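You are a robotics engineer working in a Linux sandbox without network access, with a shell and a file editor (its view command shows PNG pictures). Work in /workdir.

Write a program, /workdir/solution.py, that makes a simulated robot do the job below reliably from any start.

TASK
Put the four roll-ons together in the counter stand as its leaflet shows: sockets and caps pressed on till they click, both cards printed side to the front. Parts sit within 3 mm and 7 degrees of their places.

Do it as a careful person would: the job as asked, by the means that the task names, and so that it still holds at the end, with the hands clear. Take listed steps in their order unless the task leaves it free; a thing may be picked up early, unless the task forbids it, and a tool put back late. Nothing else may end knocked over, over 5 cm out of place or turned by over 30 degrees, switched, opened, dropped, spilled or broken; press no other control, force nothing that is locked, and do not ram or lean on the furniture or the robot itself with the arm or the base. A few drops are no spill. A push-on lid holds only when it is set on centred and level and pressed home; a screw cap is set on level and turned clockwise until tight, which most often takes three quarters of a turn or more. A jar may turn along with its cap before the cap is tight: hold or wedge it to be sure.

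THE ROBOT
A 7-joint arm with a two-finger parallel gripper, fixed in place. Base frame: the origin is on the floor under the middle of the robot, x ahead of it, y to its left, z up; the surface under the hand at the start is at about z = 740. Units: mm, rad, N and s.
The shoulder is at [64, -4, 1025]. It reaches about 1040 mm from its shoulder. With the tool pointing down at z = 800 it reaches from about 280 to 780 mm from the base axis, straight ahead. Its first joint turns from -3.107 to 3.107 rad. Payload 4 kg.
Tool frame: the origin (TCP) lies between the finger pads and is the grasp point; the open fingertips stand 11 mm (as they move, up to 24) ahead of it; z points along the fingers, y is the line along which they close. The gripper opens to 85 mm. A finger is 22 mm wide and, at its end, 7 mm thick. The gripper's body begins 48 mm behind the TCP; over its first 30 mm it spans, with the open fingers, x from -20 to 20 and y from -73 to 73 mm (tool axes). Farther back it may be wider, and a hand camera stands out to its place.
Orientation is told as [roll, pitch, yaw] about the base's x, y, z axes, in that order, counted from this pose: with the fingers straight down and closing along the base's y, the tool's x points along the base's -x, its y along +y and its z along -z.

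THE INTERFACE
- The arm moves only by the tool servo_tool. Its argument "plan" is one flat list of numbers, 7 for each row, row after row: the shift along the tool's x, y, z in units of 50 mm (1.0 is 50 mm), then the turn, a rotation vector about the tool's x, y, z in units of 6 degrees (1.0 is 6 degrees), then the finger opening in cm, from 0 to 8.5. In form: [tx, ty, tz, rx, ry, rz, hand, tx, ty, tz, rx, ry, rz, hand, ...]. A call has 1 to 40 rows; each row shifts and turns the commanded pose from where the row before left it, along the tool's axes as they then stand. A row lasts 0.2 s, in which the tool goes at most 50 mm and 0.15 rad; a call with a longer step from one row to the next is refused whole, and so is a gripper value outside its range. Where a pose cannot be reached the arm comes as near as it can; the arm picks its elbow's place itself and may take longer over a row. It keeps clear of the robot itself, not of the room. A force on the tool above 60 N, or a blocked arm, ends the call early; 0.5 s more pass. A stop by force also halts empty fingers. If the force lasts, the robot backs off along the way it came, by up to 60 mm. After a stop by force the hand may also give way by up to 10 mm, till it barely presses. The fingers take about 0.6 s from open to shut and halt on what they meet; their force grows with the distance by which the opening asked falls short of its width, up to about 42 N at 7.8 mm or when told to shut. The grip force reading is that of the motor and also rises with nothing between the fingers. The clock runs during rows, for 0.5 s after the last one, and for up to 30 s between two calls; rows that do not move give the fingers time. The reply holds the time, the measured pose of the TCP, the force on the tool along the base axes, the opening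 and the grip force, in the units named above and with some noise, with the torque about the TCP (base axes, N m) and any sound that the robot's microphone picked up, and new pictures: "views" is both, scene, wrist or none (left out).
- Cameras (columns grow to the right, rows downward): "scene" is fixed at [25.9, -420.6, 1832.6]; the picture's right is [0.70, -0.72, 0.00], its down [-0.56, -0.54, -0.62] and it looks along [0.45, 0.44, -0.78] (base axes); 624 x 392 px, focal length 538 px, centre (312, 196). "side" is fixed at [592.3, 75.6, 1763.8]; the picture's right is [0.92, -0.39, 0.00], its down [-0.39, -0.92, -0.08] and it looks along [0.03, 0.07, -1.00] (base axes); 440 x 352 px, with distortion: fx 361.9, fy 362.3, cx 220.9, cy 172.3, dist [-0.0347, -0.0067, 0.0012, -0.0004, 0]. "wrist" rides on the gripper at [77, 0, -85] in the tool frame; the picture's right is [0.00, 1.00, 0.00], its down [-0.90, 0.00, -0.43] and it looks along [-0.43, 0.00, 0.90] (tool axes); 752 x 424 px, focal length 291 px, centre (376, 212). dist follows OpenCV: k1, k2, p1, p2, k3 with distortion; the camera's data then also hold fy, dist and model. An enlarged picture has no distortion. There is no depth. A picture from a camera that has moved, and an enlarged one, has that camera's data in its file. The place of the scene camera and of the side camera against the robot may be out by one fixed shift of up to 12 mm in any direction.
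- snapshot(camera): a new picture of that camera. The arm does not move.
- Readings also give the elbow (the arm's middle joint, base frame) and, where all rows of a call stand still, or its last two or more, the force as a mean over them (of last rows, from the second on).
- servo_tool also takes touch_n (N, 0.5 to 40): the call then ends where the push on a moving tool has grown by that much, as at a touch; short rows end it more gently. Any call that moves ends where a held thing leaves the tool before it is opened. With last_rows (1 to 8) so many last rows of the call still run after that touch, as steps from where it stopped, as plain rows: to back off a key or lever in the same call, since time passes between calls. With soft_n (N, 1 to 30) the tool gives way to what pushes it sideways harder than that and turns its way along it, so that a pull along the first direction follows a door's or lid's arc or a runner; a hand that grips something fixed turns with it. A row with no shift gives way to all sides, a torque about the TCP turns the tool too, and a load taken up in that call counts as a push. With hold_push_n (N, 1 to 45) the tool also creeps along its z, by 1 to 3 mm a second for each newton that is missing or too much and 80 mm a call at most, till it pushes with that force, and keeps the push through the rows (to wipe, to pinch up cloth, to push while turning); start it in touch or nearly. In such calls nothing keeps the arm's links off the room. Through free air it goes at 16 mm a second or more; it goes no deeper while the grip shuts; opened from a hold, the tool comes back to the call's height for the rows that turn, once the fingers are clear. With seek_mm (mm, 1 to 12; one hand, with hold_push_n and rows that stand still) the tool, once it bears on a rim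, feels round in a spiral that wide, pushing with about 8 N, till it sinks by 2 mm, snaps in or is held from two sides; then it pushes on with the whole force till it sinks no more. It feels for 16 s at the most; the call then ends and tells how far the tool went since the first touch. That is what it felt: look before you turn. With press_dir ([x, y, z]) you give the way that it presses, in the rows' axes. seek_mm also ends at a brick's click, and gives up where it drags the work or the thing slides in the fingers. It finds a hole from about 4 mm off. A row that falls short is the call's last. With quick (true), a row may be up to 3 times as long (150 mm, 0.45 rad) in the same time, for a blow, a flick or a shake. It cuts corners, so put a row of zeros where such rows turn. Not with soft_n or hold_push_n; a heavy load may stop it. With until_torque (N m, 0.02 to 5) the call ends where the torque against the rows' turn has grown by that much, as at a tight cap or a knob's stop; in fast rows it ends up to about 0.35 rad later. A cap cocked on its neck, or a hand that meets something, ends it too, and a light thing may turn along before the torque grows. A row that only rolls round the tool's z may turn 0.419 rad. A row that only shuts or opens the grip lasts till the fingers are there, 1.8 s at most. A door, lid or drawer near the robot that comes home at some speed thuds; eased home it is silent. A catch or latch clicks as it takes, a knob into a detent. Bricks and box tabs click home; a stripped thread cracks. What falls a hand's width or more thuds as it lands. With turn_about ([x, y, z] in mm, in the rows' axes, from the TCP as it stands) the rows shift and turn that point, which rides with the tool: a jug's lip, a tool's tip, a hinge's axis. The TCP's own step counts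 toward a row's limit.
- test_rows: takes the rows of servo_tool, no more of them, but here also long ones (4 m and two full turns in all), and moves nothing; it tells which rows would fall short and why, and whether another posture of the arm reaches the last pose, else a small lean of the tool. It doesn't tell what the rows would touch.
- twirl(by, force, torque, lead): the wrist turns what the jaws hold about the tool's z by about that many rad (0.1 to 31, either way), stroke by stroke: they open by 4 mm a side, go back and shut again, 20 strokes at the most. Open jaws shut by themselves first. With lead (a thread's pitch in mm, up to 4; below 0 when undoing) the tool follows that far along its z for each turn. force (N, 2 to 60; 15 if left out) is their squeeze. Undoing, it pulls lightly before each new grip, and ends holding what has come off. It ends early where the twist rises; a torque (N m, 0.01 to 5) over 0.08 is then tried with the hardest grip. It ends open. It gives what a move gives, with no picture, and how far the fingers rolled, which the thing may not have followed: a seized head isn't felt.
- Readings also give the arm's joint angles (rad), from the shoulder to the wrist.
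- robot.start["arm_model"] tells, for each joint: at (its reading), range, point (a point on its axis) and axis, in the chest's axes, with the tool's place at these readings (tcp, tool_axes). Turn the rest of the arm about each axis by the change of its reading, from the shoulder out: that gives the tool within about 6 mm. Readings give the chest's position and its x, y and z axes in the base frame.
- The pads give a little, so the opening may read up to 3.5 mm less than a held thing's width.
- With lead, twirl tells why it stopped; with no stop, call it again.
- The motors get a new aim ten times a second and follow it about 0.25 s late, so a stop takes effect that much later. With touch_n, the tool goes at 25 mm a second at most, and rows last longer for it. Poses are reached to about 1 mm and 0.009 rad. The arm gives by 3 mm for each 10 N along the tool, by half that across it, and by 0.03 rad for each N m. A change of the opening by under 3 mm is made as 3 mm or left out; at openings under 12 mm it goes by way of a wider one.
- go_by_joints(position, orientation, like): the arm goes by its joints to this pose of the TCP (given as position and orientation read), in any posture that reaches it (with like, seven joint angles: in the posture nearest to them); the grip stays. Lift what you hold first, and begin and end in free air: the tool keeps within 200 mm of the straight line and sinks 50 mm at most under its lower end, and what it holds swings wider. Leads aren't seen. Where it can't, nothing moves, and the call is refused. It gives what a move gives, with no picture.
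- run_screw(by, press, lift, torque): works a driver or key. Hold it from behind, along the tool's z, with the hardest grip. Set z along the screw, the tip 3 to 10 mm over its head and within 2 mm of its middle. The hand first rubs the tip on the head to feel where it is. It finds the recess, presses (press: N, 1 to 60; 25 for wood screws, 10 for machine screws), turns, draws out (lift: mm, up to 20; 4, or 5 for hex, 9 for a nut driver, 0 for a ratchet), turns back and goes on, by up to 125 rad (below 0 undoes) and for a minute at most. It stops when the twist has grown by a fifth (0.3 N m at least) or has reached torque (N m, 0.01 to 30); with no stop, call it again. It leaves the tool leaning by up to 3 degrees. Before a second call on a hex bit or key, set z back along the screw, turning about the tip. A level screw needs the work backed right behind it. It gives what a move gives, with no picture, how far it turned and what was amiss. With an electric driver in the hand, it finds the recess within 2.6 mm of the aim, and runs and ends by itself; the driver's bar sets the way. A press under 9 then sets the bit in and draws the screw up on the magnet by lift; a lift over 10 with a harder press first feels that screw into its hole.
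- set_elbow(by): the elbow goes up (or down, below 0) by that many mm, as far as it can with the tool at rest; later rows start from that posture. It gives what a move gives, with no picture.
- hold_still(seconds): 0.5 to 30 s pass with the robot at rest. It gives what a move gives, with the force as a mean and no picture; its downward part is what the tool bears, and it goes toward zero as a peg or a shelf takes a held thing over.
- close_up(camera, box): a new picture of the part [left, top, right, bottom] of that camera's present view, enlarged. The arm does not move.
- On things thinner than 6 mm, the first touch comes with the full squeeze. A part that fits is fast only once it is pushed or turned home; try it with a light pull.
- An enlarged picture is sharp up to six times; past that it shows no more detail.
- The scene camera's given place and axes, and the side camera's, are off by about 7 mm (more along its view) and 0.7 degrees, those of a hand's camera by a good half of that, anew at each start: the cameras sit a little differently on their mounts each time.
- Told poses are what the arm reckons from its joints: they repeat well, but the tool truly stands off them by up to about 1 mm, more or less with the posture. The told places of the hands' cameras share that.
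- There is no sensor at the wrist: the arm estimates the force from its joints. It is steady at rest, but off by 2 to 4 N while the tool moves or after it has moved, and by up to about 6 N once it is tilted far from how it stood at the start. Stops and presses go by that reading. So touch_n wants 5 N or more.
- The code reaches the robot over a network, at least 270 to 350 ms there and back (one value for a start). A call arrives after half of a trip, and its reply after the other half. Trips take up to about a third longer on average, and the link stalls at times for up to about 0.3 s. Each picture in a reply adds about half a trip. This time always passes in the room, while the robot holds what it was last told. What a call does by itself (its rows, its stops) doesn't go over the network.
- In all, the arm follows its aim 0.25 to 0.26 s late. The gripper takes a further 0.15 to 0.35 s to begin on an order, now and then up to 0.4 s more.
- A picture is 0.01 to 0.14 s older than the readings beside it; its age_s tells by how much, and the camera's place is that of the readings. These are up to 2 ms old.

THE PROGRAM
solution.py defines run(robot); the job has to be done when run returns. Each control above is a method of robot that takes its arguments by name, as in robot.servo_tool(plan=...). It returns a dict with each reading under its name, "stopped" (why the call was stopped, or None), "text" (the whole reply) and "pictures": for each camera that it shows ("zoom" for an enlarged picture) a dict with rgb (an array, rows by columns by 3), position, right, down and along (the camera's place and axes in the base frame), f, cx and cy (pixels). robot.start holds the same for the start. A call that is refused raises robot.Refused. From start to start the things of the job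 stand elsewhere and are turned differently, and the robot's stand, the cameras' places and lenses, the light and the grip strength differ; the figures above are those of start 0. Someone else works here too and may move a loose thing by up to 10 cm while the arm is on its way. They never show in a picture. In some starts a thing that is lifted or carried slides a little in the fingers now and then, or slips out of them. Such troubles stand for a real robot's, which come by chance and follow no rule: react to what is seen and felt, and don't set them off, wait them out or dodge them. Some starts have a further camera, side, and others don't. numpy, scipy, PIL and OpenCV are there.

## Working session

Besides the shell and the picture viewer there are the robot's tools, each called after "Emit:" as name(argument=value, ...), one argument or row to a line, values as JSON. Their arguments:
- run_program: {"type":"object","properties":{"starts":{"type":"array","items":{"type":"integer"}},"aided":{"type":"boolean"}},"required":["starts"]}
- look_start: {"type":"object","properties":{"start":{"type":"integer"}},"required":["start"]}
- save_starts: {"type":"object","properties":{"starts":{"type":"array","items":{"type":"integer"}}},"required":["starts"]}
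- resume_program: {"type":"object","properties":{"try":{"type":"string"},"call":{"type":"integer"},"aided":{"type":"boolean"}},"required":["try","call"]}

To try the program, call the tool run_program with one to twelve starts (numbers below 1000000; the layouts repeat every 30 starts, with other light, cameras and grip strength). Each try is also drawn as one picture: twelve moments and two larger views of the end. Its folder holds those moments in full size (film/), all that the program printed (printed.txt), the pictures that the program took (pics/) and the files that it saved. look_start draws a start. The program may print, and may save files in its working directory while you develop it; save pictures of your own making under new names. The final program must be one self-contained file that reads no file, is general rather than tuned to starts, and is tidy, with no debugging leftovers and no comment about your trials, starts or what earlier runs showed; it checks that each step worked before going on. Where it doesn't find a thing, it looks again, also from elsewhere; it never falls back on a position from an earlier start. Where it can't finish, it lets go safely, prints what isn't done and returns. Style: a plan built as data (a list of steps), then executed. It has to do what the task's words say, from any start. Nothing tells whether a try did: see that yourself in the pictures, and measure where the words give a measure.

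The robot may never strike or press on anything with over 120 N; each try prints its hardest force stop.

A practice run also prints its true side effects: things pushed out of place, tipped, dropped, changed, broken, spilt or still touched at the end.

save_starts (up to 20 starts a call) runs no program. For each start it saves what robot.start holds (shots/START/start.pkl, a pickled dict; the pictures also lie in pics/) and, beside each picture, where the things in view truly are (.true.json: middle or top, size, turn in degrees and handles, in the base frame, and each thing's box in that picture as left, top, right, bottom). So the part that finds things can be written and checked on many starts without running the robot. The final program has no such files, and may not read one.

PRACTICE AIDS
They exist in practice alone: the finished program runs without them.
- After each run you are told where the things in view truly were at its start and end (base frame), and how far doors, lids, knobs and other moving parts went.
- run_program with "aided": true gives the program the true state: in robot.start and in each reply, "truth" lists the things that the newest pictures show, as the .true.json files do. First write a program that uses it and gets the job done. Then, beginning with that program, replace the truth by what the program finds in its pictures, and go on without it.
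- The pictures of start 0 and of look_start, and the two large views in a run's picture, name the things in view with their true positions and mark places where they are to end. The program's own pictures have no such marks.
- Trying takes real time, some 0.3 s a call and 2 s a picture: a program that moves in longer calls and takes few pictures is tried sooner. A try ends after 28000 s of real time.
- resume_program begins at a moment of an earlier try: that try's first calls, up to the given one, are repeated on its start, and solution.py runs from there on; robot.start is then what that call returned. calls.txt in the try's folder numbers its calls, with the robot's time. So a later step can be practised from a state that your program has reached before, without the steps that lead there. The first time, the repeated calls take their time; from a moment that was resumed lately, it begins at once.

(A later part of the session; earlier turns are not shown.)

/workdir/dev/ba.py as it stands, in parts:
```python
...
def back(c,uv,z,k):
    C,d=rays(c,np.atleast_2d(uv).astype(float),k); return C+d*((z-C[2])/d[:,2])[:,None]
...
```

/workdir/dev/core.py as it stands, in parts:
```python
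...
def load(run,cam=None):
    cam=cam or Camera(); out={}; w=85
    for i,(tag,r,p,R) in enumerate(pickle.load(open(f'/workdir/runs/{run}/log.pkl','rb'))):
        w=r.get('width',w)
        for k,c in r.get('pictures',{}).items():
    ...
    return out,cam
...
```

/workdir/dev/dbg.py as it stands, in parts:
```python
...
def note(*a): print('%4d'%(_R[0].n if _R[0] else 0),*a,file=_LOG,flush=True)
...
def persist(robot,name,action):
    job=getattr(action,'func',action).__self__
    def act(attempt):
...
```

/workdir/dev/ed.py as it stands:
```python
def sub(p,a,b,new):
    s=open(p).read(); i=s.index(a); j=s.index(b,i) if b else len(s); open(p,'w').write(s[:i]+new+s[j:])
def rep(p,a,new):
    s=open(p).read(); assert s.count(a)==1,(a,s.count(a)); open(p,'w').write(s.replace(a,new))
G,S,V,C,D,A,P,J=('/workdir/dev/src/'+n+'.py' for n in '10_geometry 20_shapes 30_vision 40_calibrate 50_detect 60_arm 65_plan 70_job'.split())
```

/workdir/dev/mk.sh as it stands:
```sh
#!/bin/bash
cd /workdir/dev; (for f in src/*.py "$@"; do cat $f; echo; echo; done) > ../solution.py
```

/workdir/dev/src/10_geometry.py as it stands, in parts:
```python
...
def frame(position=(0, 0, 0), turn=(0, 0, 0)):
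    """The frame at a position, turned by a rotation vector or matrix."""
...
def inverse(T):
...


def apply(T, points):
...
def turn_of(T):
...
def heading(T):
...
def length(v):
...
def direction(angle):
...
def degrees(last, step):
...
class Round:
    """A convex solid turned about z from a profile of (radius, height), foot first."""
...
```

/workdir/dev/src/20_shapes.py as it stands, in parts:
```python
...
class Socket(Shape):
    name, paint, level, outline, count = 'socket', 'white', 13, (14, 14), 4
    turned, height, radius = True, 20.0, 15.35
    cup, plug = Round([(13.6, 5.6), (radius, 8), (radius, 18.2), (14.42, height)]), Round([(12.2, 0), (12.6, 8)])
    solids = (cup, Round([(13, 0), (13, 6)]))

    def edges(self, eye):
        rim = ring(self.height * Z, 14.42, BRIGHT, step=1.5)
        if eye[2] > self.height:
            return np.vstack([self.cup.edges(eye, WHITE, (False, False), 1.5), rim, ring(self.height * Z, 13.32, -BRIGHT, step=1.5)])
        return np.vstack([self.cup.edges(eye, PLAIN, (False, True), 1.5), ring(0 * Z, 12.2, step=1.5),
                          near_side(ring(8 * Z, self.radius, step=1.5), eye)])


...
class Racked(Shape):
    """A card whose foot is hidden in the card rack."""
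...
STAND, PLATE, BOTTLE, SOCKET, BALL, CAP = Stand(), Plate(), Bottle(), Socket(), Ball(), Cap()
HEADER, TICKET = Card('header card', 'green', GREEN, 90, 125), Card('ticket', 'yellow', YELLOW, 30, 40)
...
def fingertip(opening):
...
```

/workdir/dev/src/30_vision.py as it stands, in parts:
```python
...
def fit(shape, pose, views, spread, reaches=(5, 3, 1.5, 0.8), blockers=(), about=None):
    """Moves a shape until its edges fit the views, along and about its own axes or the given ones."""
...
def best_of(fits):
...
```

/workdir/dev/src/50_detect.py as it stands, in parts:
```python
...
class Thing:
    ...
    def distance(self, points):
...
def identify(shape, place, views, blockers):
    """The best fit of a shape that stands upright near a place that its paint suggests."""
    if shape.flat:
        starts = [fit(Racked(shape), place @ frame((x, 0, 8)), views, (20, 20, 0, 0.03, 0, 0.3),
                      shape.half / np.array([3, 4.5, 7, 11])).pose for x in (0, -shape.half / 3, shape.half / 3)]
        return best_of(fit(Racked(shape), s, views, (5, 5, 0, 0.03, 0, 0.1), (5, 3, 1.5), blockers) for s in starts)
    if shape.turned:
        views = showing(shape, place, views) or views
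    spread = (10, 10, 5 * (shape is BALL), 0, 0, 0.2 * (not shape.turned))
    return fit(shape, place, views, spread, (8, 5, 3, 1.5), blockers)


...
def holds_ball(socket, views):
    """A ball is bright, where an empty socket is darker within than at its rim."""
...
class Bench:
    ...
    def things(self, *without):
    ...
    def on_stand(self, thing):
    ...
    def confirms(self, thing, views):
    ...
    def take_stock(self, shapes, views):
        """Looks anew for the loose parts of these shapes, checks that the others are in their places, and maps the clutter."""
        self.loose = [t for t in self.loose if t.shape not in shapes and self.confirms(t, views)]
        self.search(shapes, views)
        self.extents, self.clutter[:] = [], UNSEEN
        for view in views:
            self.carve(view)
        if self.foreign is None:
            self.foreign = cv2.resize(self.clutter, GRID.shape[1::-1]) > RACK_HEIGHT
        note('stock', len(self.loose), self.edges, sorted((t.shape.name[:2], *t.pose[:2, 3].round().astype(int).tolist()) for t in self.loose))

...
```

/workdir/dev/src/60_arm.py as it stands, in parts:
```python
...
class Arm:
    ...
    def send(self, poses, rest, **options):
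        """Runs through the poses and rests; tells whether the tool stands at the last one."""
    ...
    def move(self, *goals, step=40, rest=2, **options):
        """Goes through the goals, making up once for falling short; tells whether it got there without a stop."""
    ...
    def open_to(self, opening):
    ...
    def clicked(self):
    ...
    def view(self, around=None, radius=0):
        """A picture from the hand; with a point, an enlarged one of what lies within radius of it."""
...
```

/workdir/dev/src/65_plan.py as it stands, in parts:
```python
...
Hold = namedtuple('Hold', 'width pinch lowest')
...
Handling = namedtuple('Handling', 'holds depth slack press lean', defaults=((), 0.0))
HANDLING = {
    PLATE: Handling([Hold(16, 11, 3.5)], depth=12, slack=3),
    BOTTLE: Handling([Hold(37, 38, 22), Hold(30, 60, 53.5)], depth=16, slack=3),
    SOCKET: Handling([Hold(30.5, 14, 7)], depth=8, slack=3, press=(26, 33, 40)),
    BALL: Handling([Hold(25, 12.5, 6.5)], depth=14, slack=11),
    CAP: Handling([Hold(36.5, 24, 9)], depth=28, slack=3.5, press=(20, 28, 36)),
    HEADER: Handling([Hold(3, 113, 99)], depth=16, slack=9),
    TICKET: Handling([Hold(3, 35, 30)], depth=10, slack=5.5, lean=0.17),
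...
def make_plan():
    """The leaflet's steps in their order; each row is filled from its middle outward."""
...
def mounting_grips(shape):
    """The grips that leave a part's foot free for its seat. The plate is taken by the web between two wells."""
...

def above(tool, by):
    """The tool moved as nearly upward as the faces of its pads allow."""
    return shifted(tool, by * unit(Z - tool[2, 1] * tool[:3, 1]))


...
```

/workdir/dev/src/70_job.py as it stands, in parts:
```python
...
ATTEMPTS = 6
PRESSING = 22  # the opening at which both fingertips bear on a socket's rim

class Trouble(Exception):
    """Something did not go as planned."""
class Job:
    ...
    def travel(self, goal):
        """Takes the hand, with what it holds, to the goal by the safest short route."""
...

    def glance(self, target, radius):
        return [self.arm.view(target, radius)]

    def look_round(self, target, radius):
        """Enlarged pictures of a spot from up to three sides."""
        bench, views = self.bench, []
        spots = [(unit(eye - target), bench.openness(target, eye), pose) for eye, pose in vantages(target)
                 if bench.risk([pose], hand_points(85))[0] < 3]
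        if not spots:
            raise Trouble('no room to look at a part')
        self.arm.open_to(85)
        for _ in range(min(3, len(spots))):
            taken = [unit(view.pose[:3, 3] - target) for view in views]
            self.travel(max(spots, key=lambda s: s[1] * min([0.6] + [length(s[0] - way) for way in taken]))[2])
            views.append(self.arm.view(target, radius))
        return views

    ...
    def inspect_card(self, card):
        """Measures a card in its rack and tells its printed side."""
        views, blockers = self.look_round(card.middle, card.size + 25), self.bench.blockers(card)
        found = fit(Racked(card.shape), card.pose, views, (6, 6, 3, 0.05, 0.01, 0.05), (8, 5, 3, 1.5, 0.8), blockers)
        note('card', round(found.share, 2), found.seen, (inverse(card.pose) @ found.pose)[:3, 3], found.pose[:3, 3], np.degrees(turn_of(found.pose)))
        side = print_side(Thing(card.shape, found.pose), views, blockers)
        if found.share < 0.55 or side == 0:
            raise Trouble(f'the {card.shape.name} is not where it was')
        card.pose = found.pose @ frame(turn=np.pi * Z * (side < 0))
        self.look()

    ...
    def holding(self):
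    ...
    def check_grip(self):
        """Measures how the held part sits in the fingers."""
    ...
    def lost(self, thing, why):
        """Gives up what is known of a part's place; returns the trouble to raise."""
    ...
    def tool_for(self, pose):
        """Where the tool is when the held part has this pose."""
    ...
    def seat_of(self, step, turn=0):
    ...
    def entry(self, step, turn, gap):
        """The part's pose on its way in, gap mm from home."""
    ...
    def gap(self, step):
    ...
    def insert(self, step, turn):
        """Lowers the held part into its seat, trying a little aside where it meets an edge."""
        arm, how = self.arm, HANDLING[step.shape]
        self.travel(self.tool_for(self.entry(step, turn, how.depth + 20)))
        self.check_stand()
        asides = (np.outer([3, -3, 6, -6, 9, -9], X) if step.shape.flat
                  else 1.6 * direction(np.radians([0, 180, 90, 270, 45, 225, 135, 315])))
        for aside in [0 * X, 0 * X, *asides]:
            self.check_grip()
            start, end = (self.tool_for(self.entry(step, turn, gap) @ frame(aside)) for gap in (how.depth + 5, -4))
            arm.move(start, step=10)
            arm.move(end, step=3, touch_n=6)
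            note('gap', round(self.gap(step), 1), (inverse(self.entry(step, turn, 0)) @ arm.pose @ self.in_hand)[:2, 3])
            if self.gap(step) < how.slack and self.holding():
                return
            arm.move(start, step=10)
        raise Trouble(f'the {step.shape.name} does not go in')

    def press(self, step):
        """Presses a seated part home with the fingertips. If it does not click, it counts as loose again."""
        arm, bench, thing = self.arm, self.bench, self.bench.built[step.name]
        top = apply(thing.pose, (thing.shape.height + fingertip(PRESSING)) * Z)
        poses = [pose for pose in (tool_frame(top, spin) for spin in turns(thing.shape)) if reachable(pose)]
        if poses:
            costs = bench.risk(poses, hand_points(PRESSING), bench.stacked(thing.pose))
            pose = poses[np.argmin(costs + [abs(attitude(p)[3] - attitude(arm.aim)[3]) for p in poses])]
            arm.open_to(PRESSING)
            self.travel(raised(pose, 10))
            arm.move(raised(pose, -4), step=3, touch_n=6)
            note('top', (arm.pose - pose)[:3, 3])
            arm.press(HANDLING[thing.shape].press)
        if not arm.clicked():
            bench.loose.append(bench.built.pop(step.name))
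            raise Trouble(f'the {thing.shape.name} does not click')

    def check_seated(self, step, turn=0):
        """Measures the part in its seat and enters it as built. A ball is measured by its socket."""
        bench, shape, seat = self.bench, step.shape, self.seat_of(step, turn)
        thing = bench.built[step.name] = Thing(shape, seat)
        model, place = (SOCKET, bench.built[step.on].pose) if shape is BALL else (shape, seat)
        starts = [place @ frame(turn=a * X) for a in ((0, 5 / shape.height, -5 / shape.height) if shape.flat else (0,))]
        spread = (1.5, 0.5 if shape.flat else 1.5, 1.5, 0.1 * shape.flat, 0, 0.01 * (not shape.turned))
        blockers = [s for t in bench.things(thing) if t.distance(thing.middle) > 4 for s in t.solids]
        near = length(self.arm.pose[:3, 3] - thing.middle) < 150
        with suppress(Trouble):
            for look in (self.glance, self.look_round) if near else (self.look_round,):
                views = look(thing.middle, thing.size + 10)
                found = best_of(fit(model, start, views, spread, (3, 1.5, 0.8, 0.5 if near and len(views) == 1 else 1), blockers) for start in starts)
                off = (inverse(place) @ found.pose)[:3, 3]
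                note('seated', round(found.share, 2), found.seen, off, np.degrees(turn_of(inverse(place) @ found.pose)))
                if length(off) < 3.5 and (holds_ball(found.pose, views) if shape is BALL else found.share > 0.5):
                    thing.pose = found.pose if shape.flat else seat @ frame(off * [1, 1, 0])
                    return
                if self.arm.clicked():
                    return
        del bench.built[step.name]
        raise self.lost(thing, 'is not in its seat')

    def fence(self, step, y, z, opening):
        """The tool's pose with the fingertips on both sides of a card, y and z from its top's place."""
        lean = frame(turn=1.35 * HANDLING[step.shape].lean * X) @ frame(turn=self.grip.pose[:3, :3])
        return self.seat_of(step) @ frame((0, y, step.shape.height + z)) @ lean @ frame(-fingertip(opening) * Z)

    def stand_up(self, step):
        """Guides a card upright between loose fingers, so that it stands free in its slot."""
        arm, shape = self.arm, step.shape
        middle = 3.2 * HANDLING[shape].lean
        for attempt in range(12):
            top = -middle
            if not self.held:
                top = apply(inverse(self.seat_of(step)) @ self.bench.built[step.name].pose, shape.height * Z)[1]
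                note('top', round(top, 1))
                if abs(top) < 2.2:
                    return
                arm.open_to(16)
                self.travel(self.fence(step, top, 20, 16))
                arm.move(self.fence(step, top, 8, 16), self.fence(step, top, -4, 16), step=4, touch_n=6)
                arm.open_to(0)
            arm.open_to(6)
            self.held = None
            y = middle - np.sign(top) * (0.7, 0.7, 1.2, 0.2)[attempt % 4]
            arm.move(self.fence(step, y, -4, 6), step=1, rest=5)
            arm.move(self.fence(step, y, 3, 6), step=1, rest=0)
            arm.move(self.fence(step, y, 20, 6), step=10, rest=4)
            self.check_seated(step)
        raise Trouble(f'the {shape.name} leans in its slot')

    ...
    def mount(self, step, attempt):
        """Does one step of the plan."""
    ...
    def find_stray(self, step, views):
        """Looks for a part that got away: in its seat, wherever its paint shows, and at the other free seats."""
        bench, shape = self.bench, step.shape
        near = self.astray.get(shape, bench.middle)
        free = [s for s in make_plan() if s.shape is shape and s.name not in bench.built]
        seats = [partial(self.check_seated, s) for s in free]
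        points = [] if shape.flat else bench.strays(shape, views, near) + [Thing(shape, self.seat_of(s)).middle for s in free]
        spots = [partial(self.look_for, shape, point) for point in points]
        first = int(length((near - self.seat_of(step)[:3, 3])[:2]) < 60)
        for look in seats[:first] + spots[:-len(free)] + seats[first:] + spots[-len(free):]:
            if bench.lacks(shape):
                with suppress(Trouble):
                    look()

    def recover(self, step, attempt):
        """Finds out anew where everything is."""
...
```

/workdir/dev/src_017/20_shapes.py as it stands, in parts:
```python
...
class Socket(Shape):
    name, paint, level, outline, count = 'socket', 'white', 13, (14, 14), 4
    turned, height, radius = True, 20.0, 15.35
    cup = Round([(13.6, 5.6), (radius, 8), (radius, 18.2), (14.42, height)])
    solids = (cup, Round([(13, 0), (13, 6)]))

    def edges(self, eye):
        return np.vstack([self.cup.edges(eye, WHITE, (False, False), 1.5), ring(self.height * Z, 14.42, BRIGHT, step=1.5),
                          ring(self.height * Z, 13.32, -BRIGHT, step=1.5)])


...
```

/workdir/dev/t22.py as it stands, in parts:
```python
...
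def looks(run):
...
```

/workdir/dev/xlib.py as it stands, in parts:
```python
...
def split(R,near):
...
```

```bash
cd /workdir/dev; python3 - <<'E'
from ed import *
rep(P,"HEADER: Handling([Hold(3, 113, 99)], depth=16, slack=9)","HEADER: Handling([Hold(3, 113, 99)], depth=16, slack=13)")
rep(P,"def above(tool, by):",'''def way_in(shape):
    """A part's poses in its seat's frame from just above it to home, each with the force that counts as a touch.

    The header card has hardly any play: one corner goes in first, slides to the slot's end, and the other follows.
    """
    depth = HANDLING[shape].depth
    if shape is not HEADER:
        return [(frame((depth + 5) * Z), 15), (frame(-4 * Z), 6)]
    corner = [(7, depth + 6, 0.09, 15), (7, 6, 0.09, 6), (-3, 6, 0.09, 15), (-3, 6, 0, 15), (0, -4, 0, 6)]
    return [(frame((x - shape.half, 0, z), -skew * Y) @ frame(shape.half * X), force) for x, z, skew, force in corner]


def above(tool, by):''')
sub(J,"        asides = (np.outer([3, -3","    def press(self, step)",'''        for aside in [0 * X, 0 * X, *1.5 * direction(np.radians([0, 180, 90, 270, 45, 225, 135, 315]))]:
            self.check_grip()
            (start, _), *way = [(self.tool_for(self.entry(step, turn, 0) @ frame(aside) @ pose), force) for pose, force in way_in(step.shape)]
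            arm.move(start, step=10)
            for pose, force in way:
                if not arm.move(pose, step=3, touch_n=force) and arm.stopped:
                    break
            note('gap', round(self.gap(step), 1), (inverse(self.entry(step, turn, 0)) @ arm.pose @ self.in_hand)[:2, 3])
            if self.gap(step) < how.slack and self.holding():
                return
            arm.move(start, step=10)
        raise Trouble(f'the {step.shape.name} does not go in')

''')
sub(J,"    def check_seated(self","    def fence(",'''    def looks(self, thing):
        """Pictures of a part: first from where the hand is, if that is near, then from round about."""
        if length(self.arm.pose[:3, 3] - thing.middle) < 150:
            yield [self.arm.view(thing.middle, thing.size + 10)]
        with suppress(Trouble):
            yield self.look_round(thing.middle, thing.size + 15)

    def check_seated(self, step, turn=0):
        """Measures the part in its seat and enters it as built. A ball is measured by its socket."""
        bench, shape, seat = self.bench, step.shape, self.seat_of(step, turn)
        thing = bench.built[step.name] = Thing(shape, seat)
        model, place = (SOCKET, bench.built[step.on].pose) if shape is BALL else (shape, seat)
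        blockers = [s for t in bench.things(thing) if t.distance(thing.middle) > 4 for s in t.solids]
        for views in self.looks(thing):
            found = fit(model, place, views, (1.5, 1.5, 1.5, 0, 0, 0.01 * (not shape.turned)),
                        (3, 1.5, 0.8, 0.5 if len(views) == 1 else 1), blockers)
            off = (inverse(place) @ found.pose)[:3, 3]
            note('seated', round(found.share, 2), found.seen, off, np.degrees(turn_of(inverse(place) @ found.pose)))
            if length(off) < 3.5 and (holds_ball(found.pose, views) if shape is BALL else found.share > 0.5):
                thing.pose = seat @ frame(off * [1, 1, 0])
                return
            if self.arm.clicked():
                return
        del bench.built[step.name]
        raise self.lost(thing, 'is not in its seat')

    def check_card(self, step):
        """Measures a card in its slot and enters it as built; returns how far its top leans to the back.

        Seen edge on from near by it only shows its lean. One that rests on a corner counts as loose again.
        """
        bench, shape, seat = self.bench, step.shape, self.seat_of(step)
        card = bench.built[step.name] = Thing(shape, seat)
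        for views in self.looks(card):
            whole, cocked = len(views) > 1, HANDLING[shape].depth / (2 * shape.half)
            starts = [seat @ frame(turn=lean / shape.height * X) @ frame(abs(skew) * shape.half * Z, skew * Y)
                      for lean in (0, 5, -5) for skew in ((0, cocked, -cocked) if whole else (0,))]
            spread, reaches = (1.5 + 4 * whole, 0.5, 1.5, 0.1, 0.03 * whole, 0.01), (8, 5) * whole + (3, 1.5, 0.8, 0.6)
            found = max((fit(shape, start, views, spread, reaches, bench.blockers(card)) for start in starts), key=merit)
            off = inverse(seat) @ found.pose
            top = apply(off, shape.height * Z)[1]
            note('slotted', round(found.share, 2), found.seen, off[:3, 3], np.degrees(turn_of(off)), 'top', round(top, 1))
            if found.share > 0.5 and (whole or abs(top) > UPRIGHT):
                card.pose = found.pose
                if whole and off[2, 3] > 2 and abs(off[2, 0]) > cocked / 3:
                    bench.loose.append(bench.built.pop(step.name))
                    raise Trouble(f'the {shape.name} rests on a corner')
                return top
        del bench.built[step.name]
        raise self.lost(card, 'is not in its slot')

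''')
sub(J,"    def glance(self","    def look_round(","")
rep(J,"PRESSING = 22 ","UPRIGHT = 2.2  # how far a card's top may be off its place\nPRESSING = 22 ")
rep(J,'''                top = apply(inverse(self.seat_of(step)) @ self.bench.built[step.name].pose, shape.height * Z)[1]
                note('top', round(top, 1))
                if abs(top) < 2.2:''','''                top = self.check_card(step)
                if abs(top) < UPRIGHT:''')
rep(J,"step=10, rest=4)\n            self.check_seated(step)\n","step=10, rest=4)\n")
rep(J,"seats = [partial(self.check_seated, s) for s in free]","seats = [partial(self.check_card if shape.flat else self.check_seated, s) for s in free]")
rep(J,"(6, 6, 3, 0.05, 0.01, 0.05), (8, 5, 3, 1.5, 0.8), blockers)","(6, 6, 3, 0.05, 0, 0.05), (8, 5, 3, 1.5, 0.8), blockers)")
rep(J,"raise Trouble(f'the {card.shape.name} is not where it was')","raise self.lost(card, 'is not where it was')")
rep(D,"        return best_of(fit(Racked(shape), s, views, (5, 5, 0, 0.03, 0, 0.1), (5, 3, 1.5), blockers) for s in starts)",
"        return best_of(fit(Racked(shape), frame(s[:3, 3], heading(s) * Z), views, (5, 5, 0, 0.03, 0, 0.1), (5, 3, 1.5), blockers)\n                       for s in starts)")
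rep(D,"self.loose = [t for t in self.loose if t.shape not in shapes and self.confirms(t, views)]",
"self.loose = [t for t in self.loose if (self.on_stand(t) if t.shape in shapes else self.confirms(t, views))]")
E
cat > e10.py <<'E'
# experiment: repeated header insertions, then ticket guiding trials
def _load(job,f):
    d,loose,built,cam,aim=pickle.load(open(f,'rb')); b=job.bench; vars(b).update(d); sh={s.name:s for s in [*HANDLING,STAND]}
    b.loose=[Thing(sh[n],p) for n,p in loose]; b.built={k:Thing(sh[n],p) for k,(n,p) in built.items()}; vars(job.arm.camera).update(cam)
_cg=Job.check_grip; _err=[0]
def _cg2(self):
    _cg(self)
    if self.held.shape is HEADER: self.in_hand=self.in_hand@frame(_err[0]*X)
Job.check_grip=_cg2
def _run(robot):
    job=Job(robot); _load(job,'/workdir/runs/027_start21/state_881_trouble.pk'); b=job.bench; plan=make_plan()
    job.arm.open_to(85); job.recover(plan[-2],1)
    for e in (0,2.5,-2.5,7,0,-7,0,0):
        note('ERR',e)
        def act(job,attempt):
            _err[0]=e*(attempt==0); job.mount(plan[-2],attempt)
        if 'header card' in b.built: b.loose.append(b.built.pop('header card'))
        persist(robot,'header',partial(act.__get__(job)))
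    persist(robot,'ticket',partial(job.mount,plan[-1]))
    persist(robot, 'withdrawing', job.withdraw)
E
./mk.sh dbg.py e10.py; python3 lint.py; sed -n 824,828p ../runs/027_start21/calls.txt
```

```text
undefined []
unused ['_', 'os', 'plug', 'truth']
  local _load {'aim'}
  local edges {'eye'}
self attrs unknown []
824 1775.5 s servo_tool
825 1777.3 s servo_tool
826 1778.9 s servo_tool
827 1780.8 s servo_tool
828 1787.2 s servo_tool
```

Emit:
resume_program(
  try="027_start21",
  call=826,
)

```text
start 21: the program ran to its end; ended at 2741 s after 466 calls; force stops 0; side effects: none; picture: runs/028_start21/film.png
truly, at the start (base frame, mm): wooden counter stand middle [611.0, 171.0, 756.0], turned 89.0 degrees; green well plate middle [481.0, 180.0, 748.0], turned -88.0 degrees; green header card middle [609.0, 528.0, 810.0], turned -4.0 degrees; yellow ticket middle [475.0, 534.0, 768.0], turned -4.0 degrees; brown roll-on bottle middle [386.0, 256.0, 772.0], turned -25.0 degrees; white roller ball middle [540.0, 146.0, 752.0], turned 79.0 degrees; brown roll-on bottle middle [638.0, 455.0, 772.0], turned -56.0 degrees; white roller ball middle [752.0, 57.0, 752.0], turned -169.0 degrees; brown roll-on bottle middle [776.0, 496.0, 772.0], turned 31.0 degrees; white roller ball middle [698.0, -113.0, 752.0], turned 85.0 degrees; brown roll-on bottle middle [710.0, 110.0, 772.0], turned -75.0 degrees; white roller ball middle [825.0, -85.0, 752.0], turned -5.0 degrees; white ball socket middle [412.0, 328.0, 750.0], turned -85.0 degrees; orange cap middle [357.0, 8.0, 760.0], turned -93.0 degrees; white ball socket middle [508.0, 367.0, 750.0], turned -67.0 degrees; orange cap middle [579.0, -128.0, 760.0], turned 163.0 degrees
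truly, at the end (base frame, mm): wooden counter stand middle [611.0, 171.0, 756.0], turned 89.0 degrees; green well plate middle [612.0, 171.0, 764.0], turned -91.0 degrees; green header card middle [566.0, 171.0, 818.0], turned 89.0 degrees; yellow ticket middle [657.0, 171.0, 776.0], turned 89.0 degrees; brown roll-on bottle middle [611.0, 145.0, 788.0], turned -8.0 degrees; white roller ball middle [611.0, 145.0, 831.0], turned 125.0 degrees; brown roll-on bottle middle [610.0, 91.0, 788.0], turned -28.0 degrees; white roller ball middle [613.0, 252.0, 831.0], turned -138.0 degrees; brown roll-on bottle middle [613.0, 253.0, 788.0], turned -105.0 degrees; white roller ball middle [613.0, 199.0, 831.0], turned 82.0 degrees; brown roll-on bottle middle [613.0, 199.0, 788.0], turned -152.0 degrees; white roller ball middle [610.0, 91.0, 831.0], turned -23.0 degrees; white ball socket middle [610.0, 91.0, 822.0], turned -69.0 degrees; orange cap middle [613.0, 253.0, 828.0], turned -144.0 degrees; white ball socket middle [611.0, 145.0, 822.0], turned -67.0 degrees; orange cap middle [610.0, 91.0, 828.0], turned 162.0 degrees
header: the header card rests on a corner
```

```bash
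cd /workdir/runs; grep -v -e travel -e print -e stock -e follow 028_start21/notes.txt | cut -c1-130
```

```text
  30 ERR 0
  30 ==== header 0
  37 card 0.9 373 [ 0.1 -1.4 -1. ] [607.2 524.8 746.7] [  0.1   4.1 176.2]
  38 choose 2.6 [607.2 524.8 746.7] [-184.2   15.2    2.3] 3 6
  42 found 0.97 270 [ 0.1 -0.3 -0. ]
  49 grip 0.76 119 [ 1.  -0.3  1. ] [ 0.2 -1.1  0.3]
  52 stand 0.95 155 [ 0.2 -0.1]
  53 grip 0.96 120 [-0.5 -0.4  0.4] [0.2 1.6 0.1]
  59 gap -1.3 [-3.7 -0.2]
  64 slotted 0.98 107 [-1.5  0.5 -0.1] [ 0.3 -0.  -0.1] top -0.1
  71 slotted 0.7 397 [-1.5  0.3 -1.3] [ 0.1 -0.3 -0.1] top 0.0
  71 ERR 2.5
  71 ==== header 0
  78 card 0.78 385 [0.3 0.1 0.8] [564.8 172.1 755.3] [ 0.4 -0.1 88.4]
  79 choose 0.0 [564.8 172.1 755.3] [-91.6  -0.2   0.3] 3 0
  83 found 0.96 276 [ 0.1 -0.9  0. ]
  87 grip 0.95 126 [-0.1 -0.  -1. ] [ 0.3 -0.3  0.3]
  89 stand 0.9 136 [-0.2  0.3]
  90 grip 0.95 126 [-0.  -0.  -0.9] [ 0.4 -0.2  0.2]
  97 gap 1.7 [-1.4 -0.9]
 103 slotted 0.41 78 [-0.3  0.4  0. ] [-2.2 -0.  -0.2] top 5.1
 110 slotted 0.72 397 [-1.2 -0.7 -0.8] [-4.7 -0.3  0.1] top 9.5
 119 slotted 1.0 102 [-1.1  0.5 -0.2] [ 0.6  0.  -0.1] top -0.8
 126 slotted 0.78 398 [-1.3 -0.3 -0.6] [ 0.1 -0.2  0.1] top -0.6
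 126 ERR -2.5
 126 ==== header 0
 133 card 0.75 387 [0.1 0.1 0.2] [565.2 171.9 755.4] [ 0.3 -0.  88.6]
 134 choose 0.0 [565.2 171.9 755.4] [-91.4  -0.2   0.2] 3 0
 138 found 0.94 275 [-0.1 -0.7  0. ]
 142 grip 0.96 127 [-0.1 -0.2 -0.9] [0.1 0.1 0.2]
 144 stand 0.88 136 [ 0.6 -0.3]
 145 grip 0.98 126 [ 0.  -0.2 -0.9] [ 0.1 -0.1  0.2]
 150 gap 1.0 [-2.9 -0.1]
 156 slotted 0.98 113 [ 0.   0.4 -0.7] [ 0.4 -0.   0.1] top -0.4
 163 slotted 0.75 398 [-0.   0.3 -0.4] [0.2 0.  0.2] top -0.1
 163 ERR 7
 163 ==== header 0
 172 card 0.76 387 [-0.1 -0.2 -0.4] [565.1 173.6 755. ] [ 0.1  0.1 88.6]
 173 choose 0.0 [565.1 173.6 755. ] [-91.4  -0.2  -0. ] 3 0
 177 found 0.98 275 [-0.2 -0.6  0. ]
 181 grip 0.98 125 [-0.2  0.2 -0.9] [0.  0.3 0.3]
 183 stand 0.93 135 [-0.3  0.3]
 184 grip 0.96 126 [ 0.2  0.2 -0.9] [0.  0.  0.3]
 191 gap 6.8 [-1.2 -0.4]
 196 slotted 0.99 102 [-1.3  0.5 -0. ] [ 0.5 -0.  -0.1] top -0.6
 203 slotted 0.71 397 [-1.7  0.  -1. ] [ 0.2 -0.2  0. ] top -0.5
 203 ERR 0
 203 ==== header 0
 210 card 0.78 386 [ 0.3 -0.2  0.4] [565.1 171.9 755.2] [ 0.3 -0.  88.6]
 211 choose 0.0 [565.1 171.9 755.2] [-91.4  -0.2   0.2] 3 0
 215 found 0.97 276 [-0.  -0.7  0. ]
 219 grip 0.99 126 [-0.1 -0.3 -0.8] [ 0.1 -0.   0.2]
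 221 stand 0.92 137 [0. 0.]
 222 grip 0.98 126 [-0.2 -0.3 -0.4] [0.1 0.1 0.2]
 227 gap -0.0 [-1.8 -0.2]
 232 slotted 0.93 110 [-1.8  0.5 -0.4] [0.5 0.  0.2] top -0.7
 239 slotted 0.76 396 [-1.7  0.  -0.7] [ 0.2 -0.3  0.3] top -0.4
 239 ERR -7
 239 ==== header 0
 246 card 0.77 388 [0.3 0.  0.3] [564.9 172.  755.4] [ 0.4 -0.1 88.8]
 247 choose 0.0 [564.9 172.  755.4] [-91.2  -0.2   0.3] 3 0
 251 found 0.97 276 [-0.1 -0.8  0. ]
 255 grip 0.96 126 [-0.2 -0.1 -0.3] [ 0.4 -0.2  0.2]
 257 stand 0.92 134 [0.3 0. ]
 258 grip 0.99 127 [ 0.2 -0.2 -1.2] [ 0.4 -0.4  0.3]
 262 gap 13.5 [-3.7 -0.7]
 264 grip 0.96 126 [-0.1 -0.1 -1.5] [0.5 0.2 0.3]
 268 gap 13.1 [-4.1 -0.9]
 270 grip 0.94 128 [-0.3 -0.1 -1. ] [0.5 0.8 0.3]
 276 gap 9.5 [-2.8 -0.8]
 281 slotted 0.66 146 [ 2.1 -0.5 -0.3] [ 0.1 -0.   0.5] top -0.7
 288 slotted 0.71 423 [11.  -0.5  6.9] [ 0.2 -4.9  0.1] top -0.9
 288 TROUBLE the header card rests on a corner
 288 ==== header 1
 326 card 0.81 393 [-0.2 -0.1 -0.1] [565.9 184.5 762.6] [ 3.9 -3.8 88.4]
 327 choose 0.0 [565.9 184.5 762.6] [-91.5   0.    4.9] 3 0
 331 found 0.97 276 [ 0.3 -0.4 -0. ]
 335 grip 0.98 126 [-0.1 -0.4 -1.1] [ 0.2 -0.1  0.2]
 337 stand 0.94 132 [0.4 0.2]
 338 grip 0.98 125 [ 0.  -0.4 -0.8] [0.2 0.1 0.1]
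 343 gap 0.2 [-2.1 -0.3]
 348 slotted 0.91 117 [-1.4  0.5 -0.7] [ 0.5 -0.   0. ] top -0.6
 355 slotted 0.71 399 [-1.9 -0.1 -0.2] [ 0.1 -0.2  0.2] top -0.4
 355 ERR 0
 355 ==== header 0
 362 card 0.76 388 [ 0.1  0.2 -0.3] [565.  171.7 755.3] [ 0.3  0.  88.6]
 363 choose 0.0 [565.  171.7 755.3] [-91.4  -0.2   0.2] 3 0
 367 found 0.99 276 [-0.2 -1.   0. ]
 371 grip 0.97 126 [ 0.5 -0.  -1. ] [ 0.2 -0.   0.2]
 373 stand 0.92 139 [ 0.  -0.3]
 374 grip 0.99 126 [ 0.5 -0.  -0.9] [0.2 0.1 0.2]
 379 gap 0.7 [-2.  -0.4]
 384 slotted 0.94 109 [-1.7  0.7 -0.4] [ 0.6 -0.   0. ] top -0.7
 391 slotted 0.72 398 [-1.6 -0.4 -0.5] [ 0.1 -0.2  0.1] top -0.5
 391 ERR 0
 391 ==== header 0
 398 card 0.75 387 [-0.2  0.1 -0.1] [565.6 171.6 755.2] [ 0.3 -0.1 88.6]
 399 choose 0.0 [565.6 171.6 755.2] [-91.4  -0.1   0.2] 3 0
 403 found 0.94 276 [ 0.  -0.6  0. ]
 407 grip 0.99 126 [-0.1 -0.1 -0.8] [ 0.3 -0.1  0.2]
 409 stand 0.9 131 [-0.3  0.4]
 410 grip 0.96 127 [ 0.2 -0.1 -1.1] [ 0.3 -0.2  0.2]
 415 gap 0.7 [-1.9 -0.2]
 420 slotted 0.99 103 [-1.2  0.5  0. ] [0.5 0.  0.2] top -0.6
 427 slotted 0.76 398 [-1.1 -0.1 -0.7] [ 0.2 -0.1  0.3] top -0.6
 427 ==== ticket 0
 434 card 0.94 340 [-0.2 -2.8  0.5] [473.8 533.8 748. ] [ -0.    0.1 176.1]
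 435 choose 24.0 [473.8 533.8 748. ] [-3.8  0.4  5.9] 3 6
 440 found 0.93 228 [ 0.  -1.1 -0. ]
 445 grip 0.92 118 [-0.2  0.3 -1.1] [ 0.4  0.1 -0. ]
 449 stand 0.71 86 [ 0.  -0.1]
 450 grip 0.89 115 [-0.7  0.4 -0.7] [ 0.1  0.6 -0. ]
 452 gap 0.6 [ 0.1 -0.4]
 457 slotted 0.97 69 [1.  0.2 0.9] [ 0.2 -0.   0.1] top 0.1
 464 slotted 0.94 417 [0.8 0.3 0.6] [-0.1  0.2  0.1] top 0.4
 464 ==== withdrawing 0
 466 end, real 699 cpu 108
```

```bash
cd /workdir; cd dev; cat > e11.py <<'E'
def _load(job,f):
    d,loose,built,cam,aim=pickle.load(open(f,'rb')); b=job.bench; vars(b).update(d); sh={s.name:s for s in [*HANDLING,STAND]}
    b.loose=[Thing(sh[n],p) for n,p in loose]; b.built={k:Thing(sh[n],p) for k,(n,p) in built.items()}; vars(job.arm.camera).update(cam)
def _run(robot):
    job=Job(robot); _load(job,'/workdir/runs/028_start21/state_288_trouble.pk'); b=job.bench; plan=make_plan(); step=plan[-1]; arm=job.arm
    b.loose=[]; b.built['header card']=Thing(HEADER,job.seat_of(plan[-2])); seat=job.seat_of(step)
    job.grip=min(mounting_grips(TICKET),key=lambda g:g.cost+100*length(turn_of(inverse(job.entry(step,0,0)@g.pose)@arm.pose)))
    card=b.built['ticket']=Thing(TICKET,seat); F=partial(job.fence,step); rng=np.random.default_rng(1)
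    def top():
        views=[arm.view(card.middle,card.size+10)]
        f=max((fit(TICKET,seat@frame(turn=a/40*X),views,(1.5,0.5,1.5,0.1,0,0.01),(3,1.5,0.8,0.6),b.blockers(card)) for a in (0,5,-5)),key=merit)
        off=inverse(seat)@f.pose; return round(apply(off,40*Z)[1],1),round(off[1,3],1)
    def where(op): return round((inverse(seat)@arm.pose@frame(fingertip(op)*Z))[1,3],1)
    def rise(y,z=-4):
        arm.move(F(y,3,6),step=1,rest=0); arm.move(F(y,20,6),step=10,rest=4)
    arm.open_to(6); arm.move(F(-4,-4,6),step=1); rise(-4); t=top()[0]
    for k in range(100):
        v='ABC'[k%3]
        if abs(t)<2.5:
            y=rng.choice([-5,5]); arm.open_to(16); arm.move(F(t,8,16),F(t,-4,16),step=4,touch_n=6); arm.move(F(2*y,-4,16),step=2); arm.move(F(2*y,20,16),step=8); t=top()[0]
        s=-np.sign(t); y=0.54+s*rng.uniform(-0.5,3.5)
        arm.open_to(16); arm.move(F(t,20,16)); arm.move(F(t,8,16),F(t,-4,16),step=4,touch_n=6)
        if v=='A': arm.open_to(0); arm.open_to(6); arm.move(F(y,-4,6),step=1,rest=5)
        if v=='B': arm.open_to(6); arm.move(F(y,-4,6),step=1,rest=5)
        if v=='C': arm.move(F(t,-2.5,0),step=1,rest=0); arm.open_to(0); arm.move(F(y,-2.5,0),step=1,rest=2); arm.open_to(6); arm.send([],4)
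        w,wd=where(6),arm.width; held=top(); rise(y); w2=where(6); t0,(t,f)=t,top()
        note('TRIAL',v,t0,round(y,1),w,w2,wd,*held,t,f)
E
./mk.sh dbg.py e11.py; python3 lint.py
```

```text
undefined []
unused ['_', 'os', 'plug', 'truth']
  local _load {'aim'}
  local edges {'eye'}
  local rise {'z'}
self attrs unknown []
```

Emit:
resume_program(
  try="028_start21",
  call=1278,
)

```text
start 21: the program ran to its end; ended at 5049 s after 1401 calls; force stops 0; side effects: none; picture: runs/029_start21/film.png
truly, at the start (base frame, mm): wooden counter stand middle [611.0, 171.0, 756.0], turned 89.0 degrees; green well plate middle [481.0, 180.0, 748.0], turned -88.0 degrees; green header card middle [609.0, 528.0, 810.0], turned -4.0 degrees; yellow ticket middle [475.0, 534.0, 768.0], turned -4.0 degrees; brown roll-on bottle middle [386.0, 256.0, 772.0], turned -25.0 degrees; white roller ball middle [540.0, 146.0, 752.0], turned 79.0 degrees; brown roll-on bottle middle [638.0, 455.0, 772.0], turned -56.0 degrees; white roller ball middle [752.0, 57.0, 752.0], turned -169.0 degrees; brown roll-on bottle middle [776.0, 496.0, 772.0], turned 31.0 degrees; white roller ball middle [698.0, -113.0, 752.0], turned 85.0 degrees; brown roll-on bottle middle [710.0, 110.0, 772.0], turned -75.0 degrees; white roller ball middle [825.0, -85.0, 752.0], turned -5.0 degrees; white ball socket middle [412.0, 328.0, 750.0], turned -85.0 degrees; orange cap middle [357.0, 8.0, 760.0], turned -93.0 degrees; white ball socket middle [508.0, 367.0, 750.0], turned -67.0 degrees; orange cap middle [579.0, -128.0, 760.0], turned 163.0 degrees
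truly, at the end (base frame, mm): wooden counter stand middle [611.0, 171.0, 756.0], turned 89.0 degrees; green well plate middle [612.0, 171.0, 764.0], turned -91.0 degrees; green header card middle [566.0, 171.0, 818.0], turned 89.0 degrees; yellow ticket middle [657.0, 169.0, 776.0], turned 89.0 degrees; brown roll-on bottle middle [611.0, 145.0, 788.0], turned -7.0 degrees; brown roll-on bottle middle [610.0, 91.0, 788.0], turned -28.0 degrees; brown roll-on bottle middle [613.0, 253.0, 788.0], turned -105.0 degrees; brown roll-on bottle middle [612.0, 198.0, 788.0], turned -154.0 degrees; orange cap middle [613.0, 253.0, 828.0], turned -144.0 degrees; orange cap middle [610.0, 91.0, 828.0], turned 162.0 degrees; orange cap middle [612.0, 198.0, 828.0], turned -55.0 degrees; orange cap middle [611.0, 145.0, 828.0], turned -74.0 degrees; display leaflet middle [881.0, 176.0, 873.0], turned -90.0 degrees; black ball holder middle [593.0, -11.0, 745.0], turned -87.0 degrees; slotted card holder middle [570.0, 526.0, 752.0], turned -4.0 degrees; brass thumb nut middle [655.0, -213.0, 757.0], turned -90.0 degrees
```

```bash
cd /workdir/runs; python3 - <<'E'
import numpy as np
R=[l.split()[2:] for l in open('029_start21/notes.txt') if 'TRIAL' in l]
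for v in 'ABC':
    for s in (-1,1):
        r=np.array([[float(x) for x in q[1:]] for q in R if q[0]==v]); r=r[np.sign(r[:,0])==s]; r=r[np.argsort(r[:,2])]
        print(v,'from',s,'width',r[:,4].mean().round(1),' (t0 y w2-w | fenced top,foot | end)')
        print('  '+'; '.join('%.1f(%.1f)%+.1f|%.1f,%.1f|%s'%(q[2],q[1],q[3]-q[2],q[5],q[6],'OK%.1f'%q[7] if abs(q[7])<2.5 else '%+.0f'%q[7]) for q in r))
E
```

```text
A from -1 width 5.8  (t0 y w2-w | fenced top,foot | end)
  0.0(0.9)+1.0|-1.7,0.2|OK-0.6; 0.2(0.3)-0.4|-0.6,0.3|OK-0.6; 0.7(0.4)-0.2|0.3,0.3|OK0.3; 0.8(0.1)-1.2|0.3,0.3|OK0.2; 0.9(1.5)+1.0|0.4,0.2|OK0.5; 1.0(1.1)+0.5|0.2,0.1|OK0.2; 1.1(1.3)+0.2|0.4,0.2|OK0.3; 1.1(1.7)+0.4|0.4,0.4|OK0.3; 1.2(1.3)+0.0|0.2,0.1|OK0.1; 1.3(1.1)-0.1|0.2,0.2|OK0.4; 1.3(1.0)+0.1|0.3,0.4|OK0.2; 1.4(1.1)-0.6|0.2,0.1|OK0.2; 1.6(2.1)+0.0|0.2,0.1|OK0.1; 1.6(1.3)-0.1|0.5,0.4|OK0.2; 1.7(2.4)+0.6|0.9,0.2|OK0.2; 1.8(2.2)+0.3|0.5,0.2|OK0.2; 2.1(2.6)+0.2|0.7,0.0|OK-0.1; 2.1(2.2)-0.1|0.9,0.0|OK-0.2; 2.3(1.9)-0.2|1.3,0.0|OK-0.2; 2.3(2.5)+0.0|1.2,0.1|OK0.1; 2.7(2.9)-0.1|1.0,0.2|-4; 2.7(3.1)+0.2|1.4,0.1|OK-0.1; 2.8(2.6)+0.3|1.6,0.1|-4; 2.9(3.4)+0.1|1.8,-0.0|OK2.1; 3.0(3.1)-0.4|1.3,0.3|OK-0.3; 3.3(4.0)+0.2|2.1,-0.0|OK2.1; 3.4(3.7)-0.2|2.5,-0.0|+2
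A from 1 width 6.4  (t0 y w2-w | fenced top,foot | end)
  -1.2(-0.7)+0.3|-0.5,-0.1|OK-0.3; -0.7(0.1)+0.8|-2.5,0.2|-6; -0.6(-0.8)-0.5|0.7,-0.3|OK-0.5; -0.3(0.3)+0.2|1.4,-0.1|+6; -0.3(-0.3)-0.5|0.3,-0.2|OK-0.4; -0.3(0.4)+0.8|1.2,0.3|-6; 0.5(0.9)-0.1|1.4,-0.4|+6
B from -1 width 6.0  (t0 y w2-w | fenced top,foot | end)
  1.0(0.9)+0.0|-0.4,0.4|OK0.2; 1.3(2.1)+0.8|0.4,0.2|OK-0.2; 1.4(1.9)+0.5|0.4,0.3|OK0.3; 1.5(1.1)-0.3|0.1,0.1|OK0.3; 1.6(2.0)+0.7|0.3,0.1|OK0.2; 1.9(1.6)-0.1|0.5,0.0|OK0.1; 2.6(3.5)+1.0|1.9,-0.0|OK1.8; 2.7(3.3)+0.1|1.3,0.0|OK0.0; 2.9(3.0)-0.1|1.9,-0.0|OK1.7; 2.9(2.8)-0.7|1.9,-0.0|OK2.3; 3.1(2.8)+0.0|1.8,0.1|OK1.9; 3.1(3.3)+0.6|1.5,-0.2|OK2.2; 3.3(3.1)-0.3|2.5,-0.2|OK2.4; 3.4(3.4)+0.0|2.8,-0.0|+3; 3.6(3.1)-0.7|3.2,-0.1|+3; 4.0(3.5)-0.5|3.1,-0.1|+3
B from 1 width 6.1  (t0 y w2-w | fenced top,foot | end)
  -2.5(-2.2)+0.4|-1.3,0.1|OK-0.0; -2.4(-1.9)+0.3|-0.7,-0.2|OK-0.5; -2.4(-2.3)+0.0|-2.5,-0.0|OK-2.4; -2.3(-2.8)-0.7|-1.1,-0.2|OK-0.4; -2.1(-2.2)-0.6|-1.2,-0.1|OK-0.3; -2.1(-2.4)-0.3|-1.1,-0.1|OK-0.1; -2.1(-2.1)-0.4|-0.7,-0.3|OK-0.5; -1.1(-1.1)-0.4|-0.4,-0.3|OK-0.4; -0.6(-0.7)-0.5|-0.7,-0.2|OK-0.5; 0.1(0.3)+0.0|1.4,-0.3|+6; 0.2(-0.6)-0.7|1.9,-0.3|+6; 0.2(0.0)+0.1|1.6,-0.4|OK-0.6; 0.3(-0.4)-0.7|1.3,-0.1|OK-0.5; 0.8(0.9)-0.2|2.3,-0.5|+6; 1.2(0.5)-0.6|2.4,-0.4|+6; 1.4(0.9)-0.5|3.1,-0.4|+6; 1.4(1.0)-0.2|2.1,-0.4|+6
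C from -1 width 5.9  (t0 y w2-w | fenced top,foot | end)
  -1.7(1.5)+3.5|-6.1,0.4|-6; -1.4(2.7)+4.3|-3.9,0.3|OK0.2; -0.9(1.7)+2.2|-3.7,0.3|-7; -0.1(1.3)+1.8|-5.4,0.2|-6; 0.3(1.1)+1.0|-3.4,0.3|-6; 1.1(1.2)-0.1|-4.1,0.1|-6; 1.2(1.7)+0.4|-4.8,0.2|-6; 1.3(2.0)-0.1|-2.7,0.1|OK1.8; 1.5(2.1)+0.5|-2.7,0.3|OK0.4; 2.1(2.8)+0.3|-1.7,0.0|OK0.0; 2.4(3.3)+0.5|-1.3,-0.1|OK-0.3; 3.1(2.9)-1.1|-0.3,0.0|OK-0.4
C from 1 width 5.9  (t0 y w2-w | fenced top,foot | end)
  -4.7(-2.8)+1.6|-0.0,-0.1|+5; -3.6(-2.8)+0.4|-6.3,0.0|-6; -3.4(-2.9)+0.6|-5.9,0.3|-6; -3.1(-2.5)+0.5|2.6,-0.1|+6; -3.0(-2.3)+0.9|-4.8,0.5|-6; -2.8(-1.5)+1.3|-6.2,0.4|-6; -2.8(-1.3)+1.5|-4.8,0.5|-6; -2.7(-2.0)+0.9|-4.5,0.2|-6; -2.6(-1.4)+0.8|-4.5,0.1|OK0.0; -2.6(-1.7)+0.8|-6.0,0.3|-6; -2.5(-1.0)+1.1|-5.8,0.2|-6; -2.3(-1.3)+1.5|-5.6,0.2|-6; -2.1(-0.5)+2.5|-5.8,0.4|-6; -1.7(-1.1)+0.3|-4.4,0.4|-6; -1.6(-0.8)+1.7|-5.8,0.4|-6; -1.3(-0.5)+1.0|-3.0,-0.0|OK0.3; -1.1(-0.1)+1.7|0.2,0.1|OK0.2; -0.9(0.2)+1.8|-6.3,0.0|-6; -0.9(0.3)+2.1|-4.1,0.3|-6; -0.5(-0.8)+0.1|0.2,0.1|OK-0.0; -0.3(0.6)+1.3|-3.3,0.2|-4
```

```bash
cd /workdir; cd dev; python3 - <<'E'
from ed import *
sub(J,"        middle = 3.2 * HANDLING[shape].lean","        raise Trouble(f'the {shape.name} leans",'''        middle, top = 0.0, -HANDLING[shape].lean
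        for _ in range(10):
            if not self.held:
                top = self.check_card(step)
                if abs(top) < UPRIGHT:
                    return
                middle -= 0.4 * np.sign(top)
                arm.open_to(16)
                self.travel(self.fence(step, top, 20, 16))
                arm.move(self.fence(step, top, 8, 16), self.fence(step, top, -4, 16), step=4, touch_n=6)
            arm.open_to(6)
            self.held = None
            y = middle - 1.4 * np.sign(top)
            arm.move(self.fence(step, y, -4, 6), step=1, rest=5)
            arm.move(self.fence(step, y, 3, 6), step=1, rest=0)
            arm.move(self.fence(step, y, 20, 6), step=10, rest=4)
''')
rep(S,"cup, plug = Round([(13.6, 5.6), (radius, 8), (radius, 18.2), (14.42, height)]), Round([(12.2, 0), (12.6, 8)])","cup = Round([(13.6, 5.6), (radius, 8), (radius, 18.2), (14.42, height)])")
E
./mk.sh dbg.py; python3 lint.py
```

```text
undefined []
unused ['_', 'os', 'truth']
  local edges {'eye'}
self attrs unknown []
```

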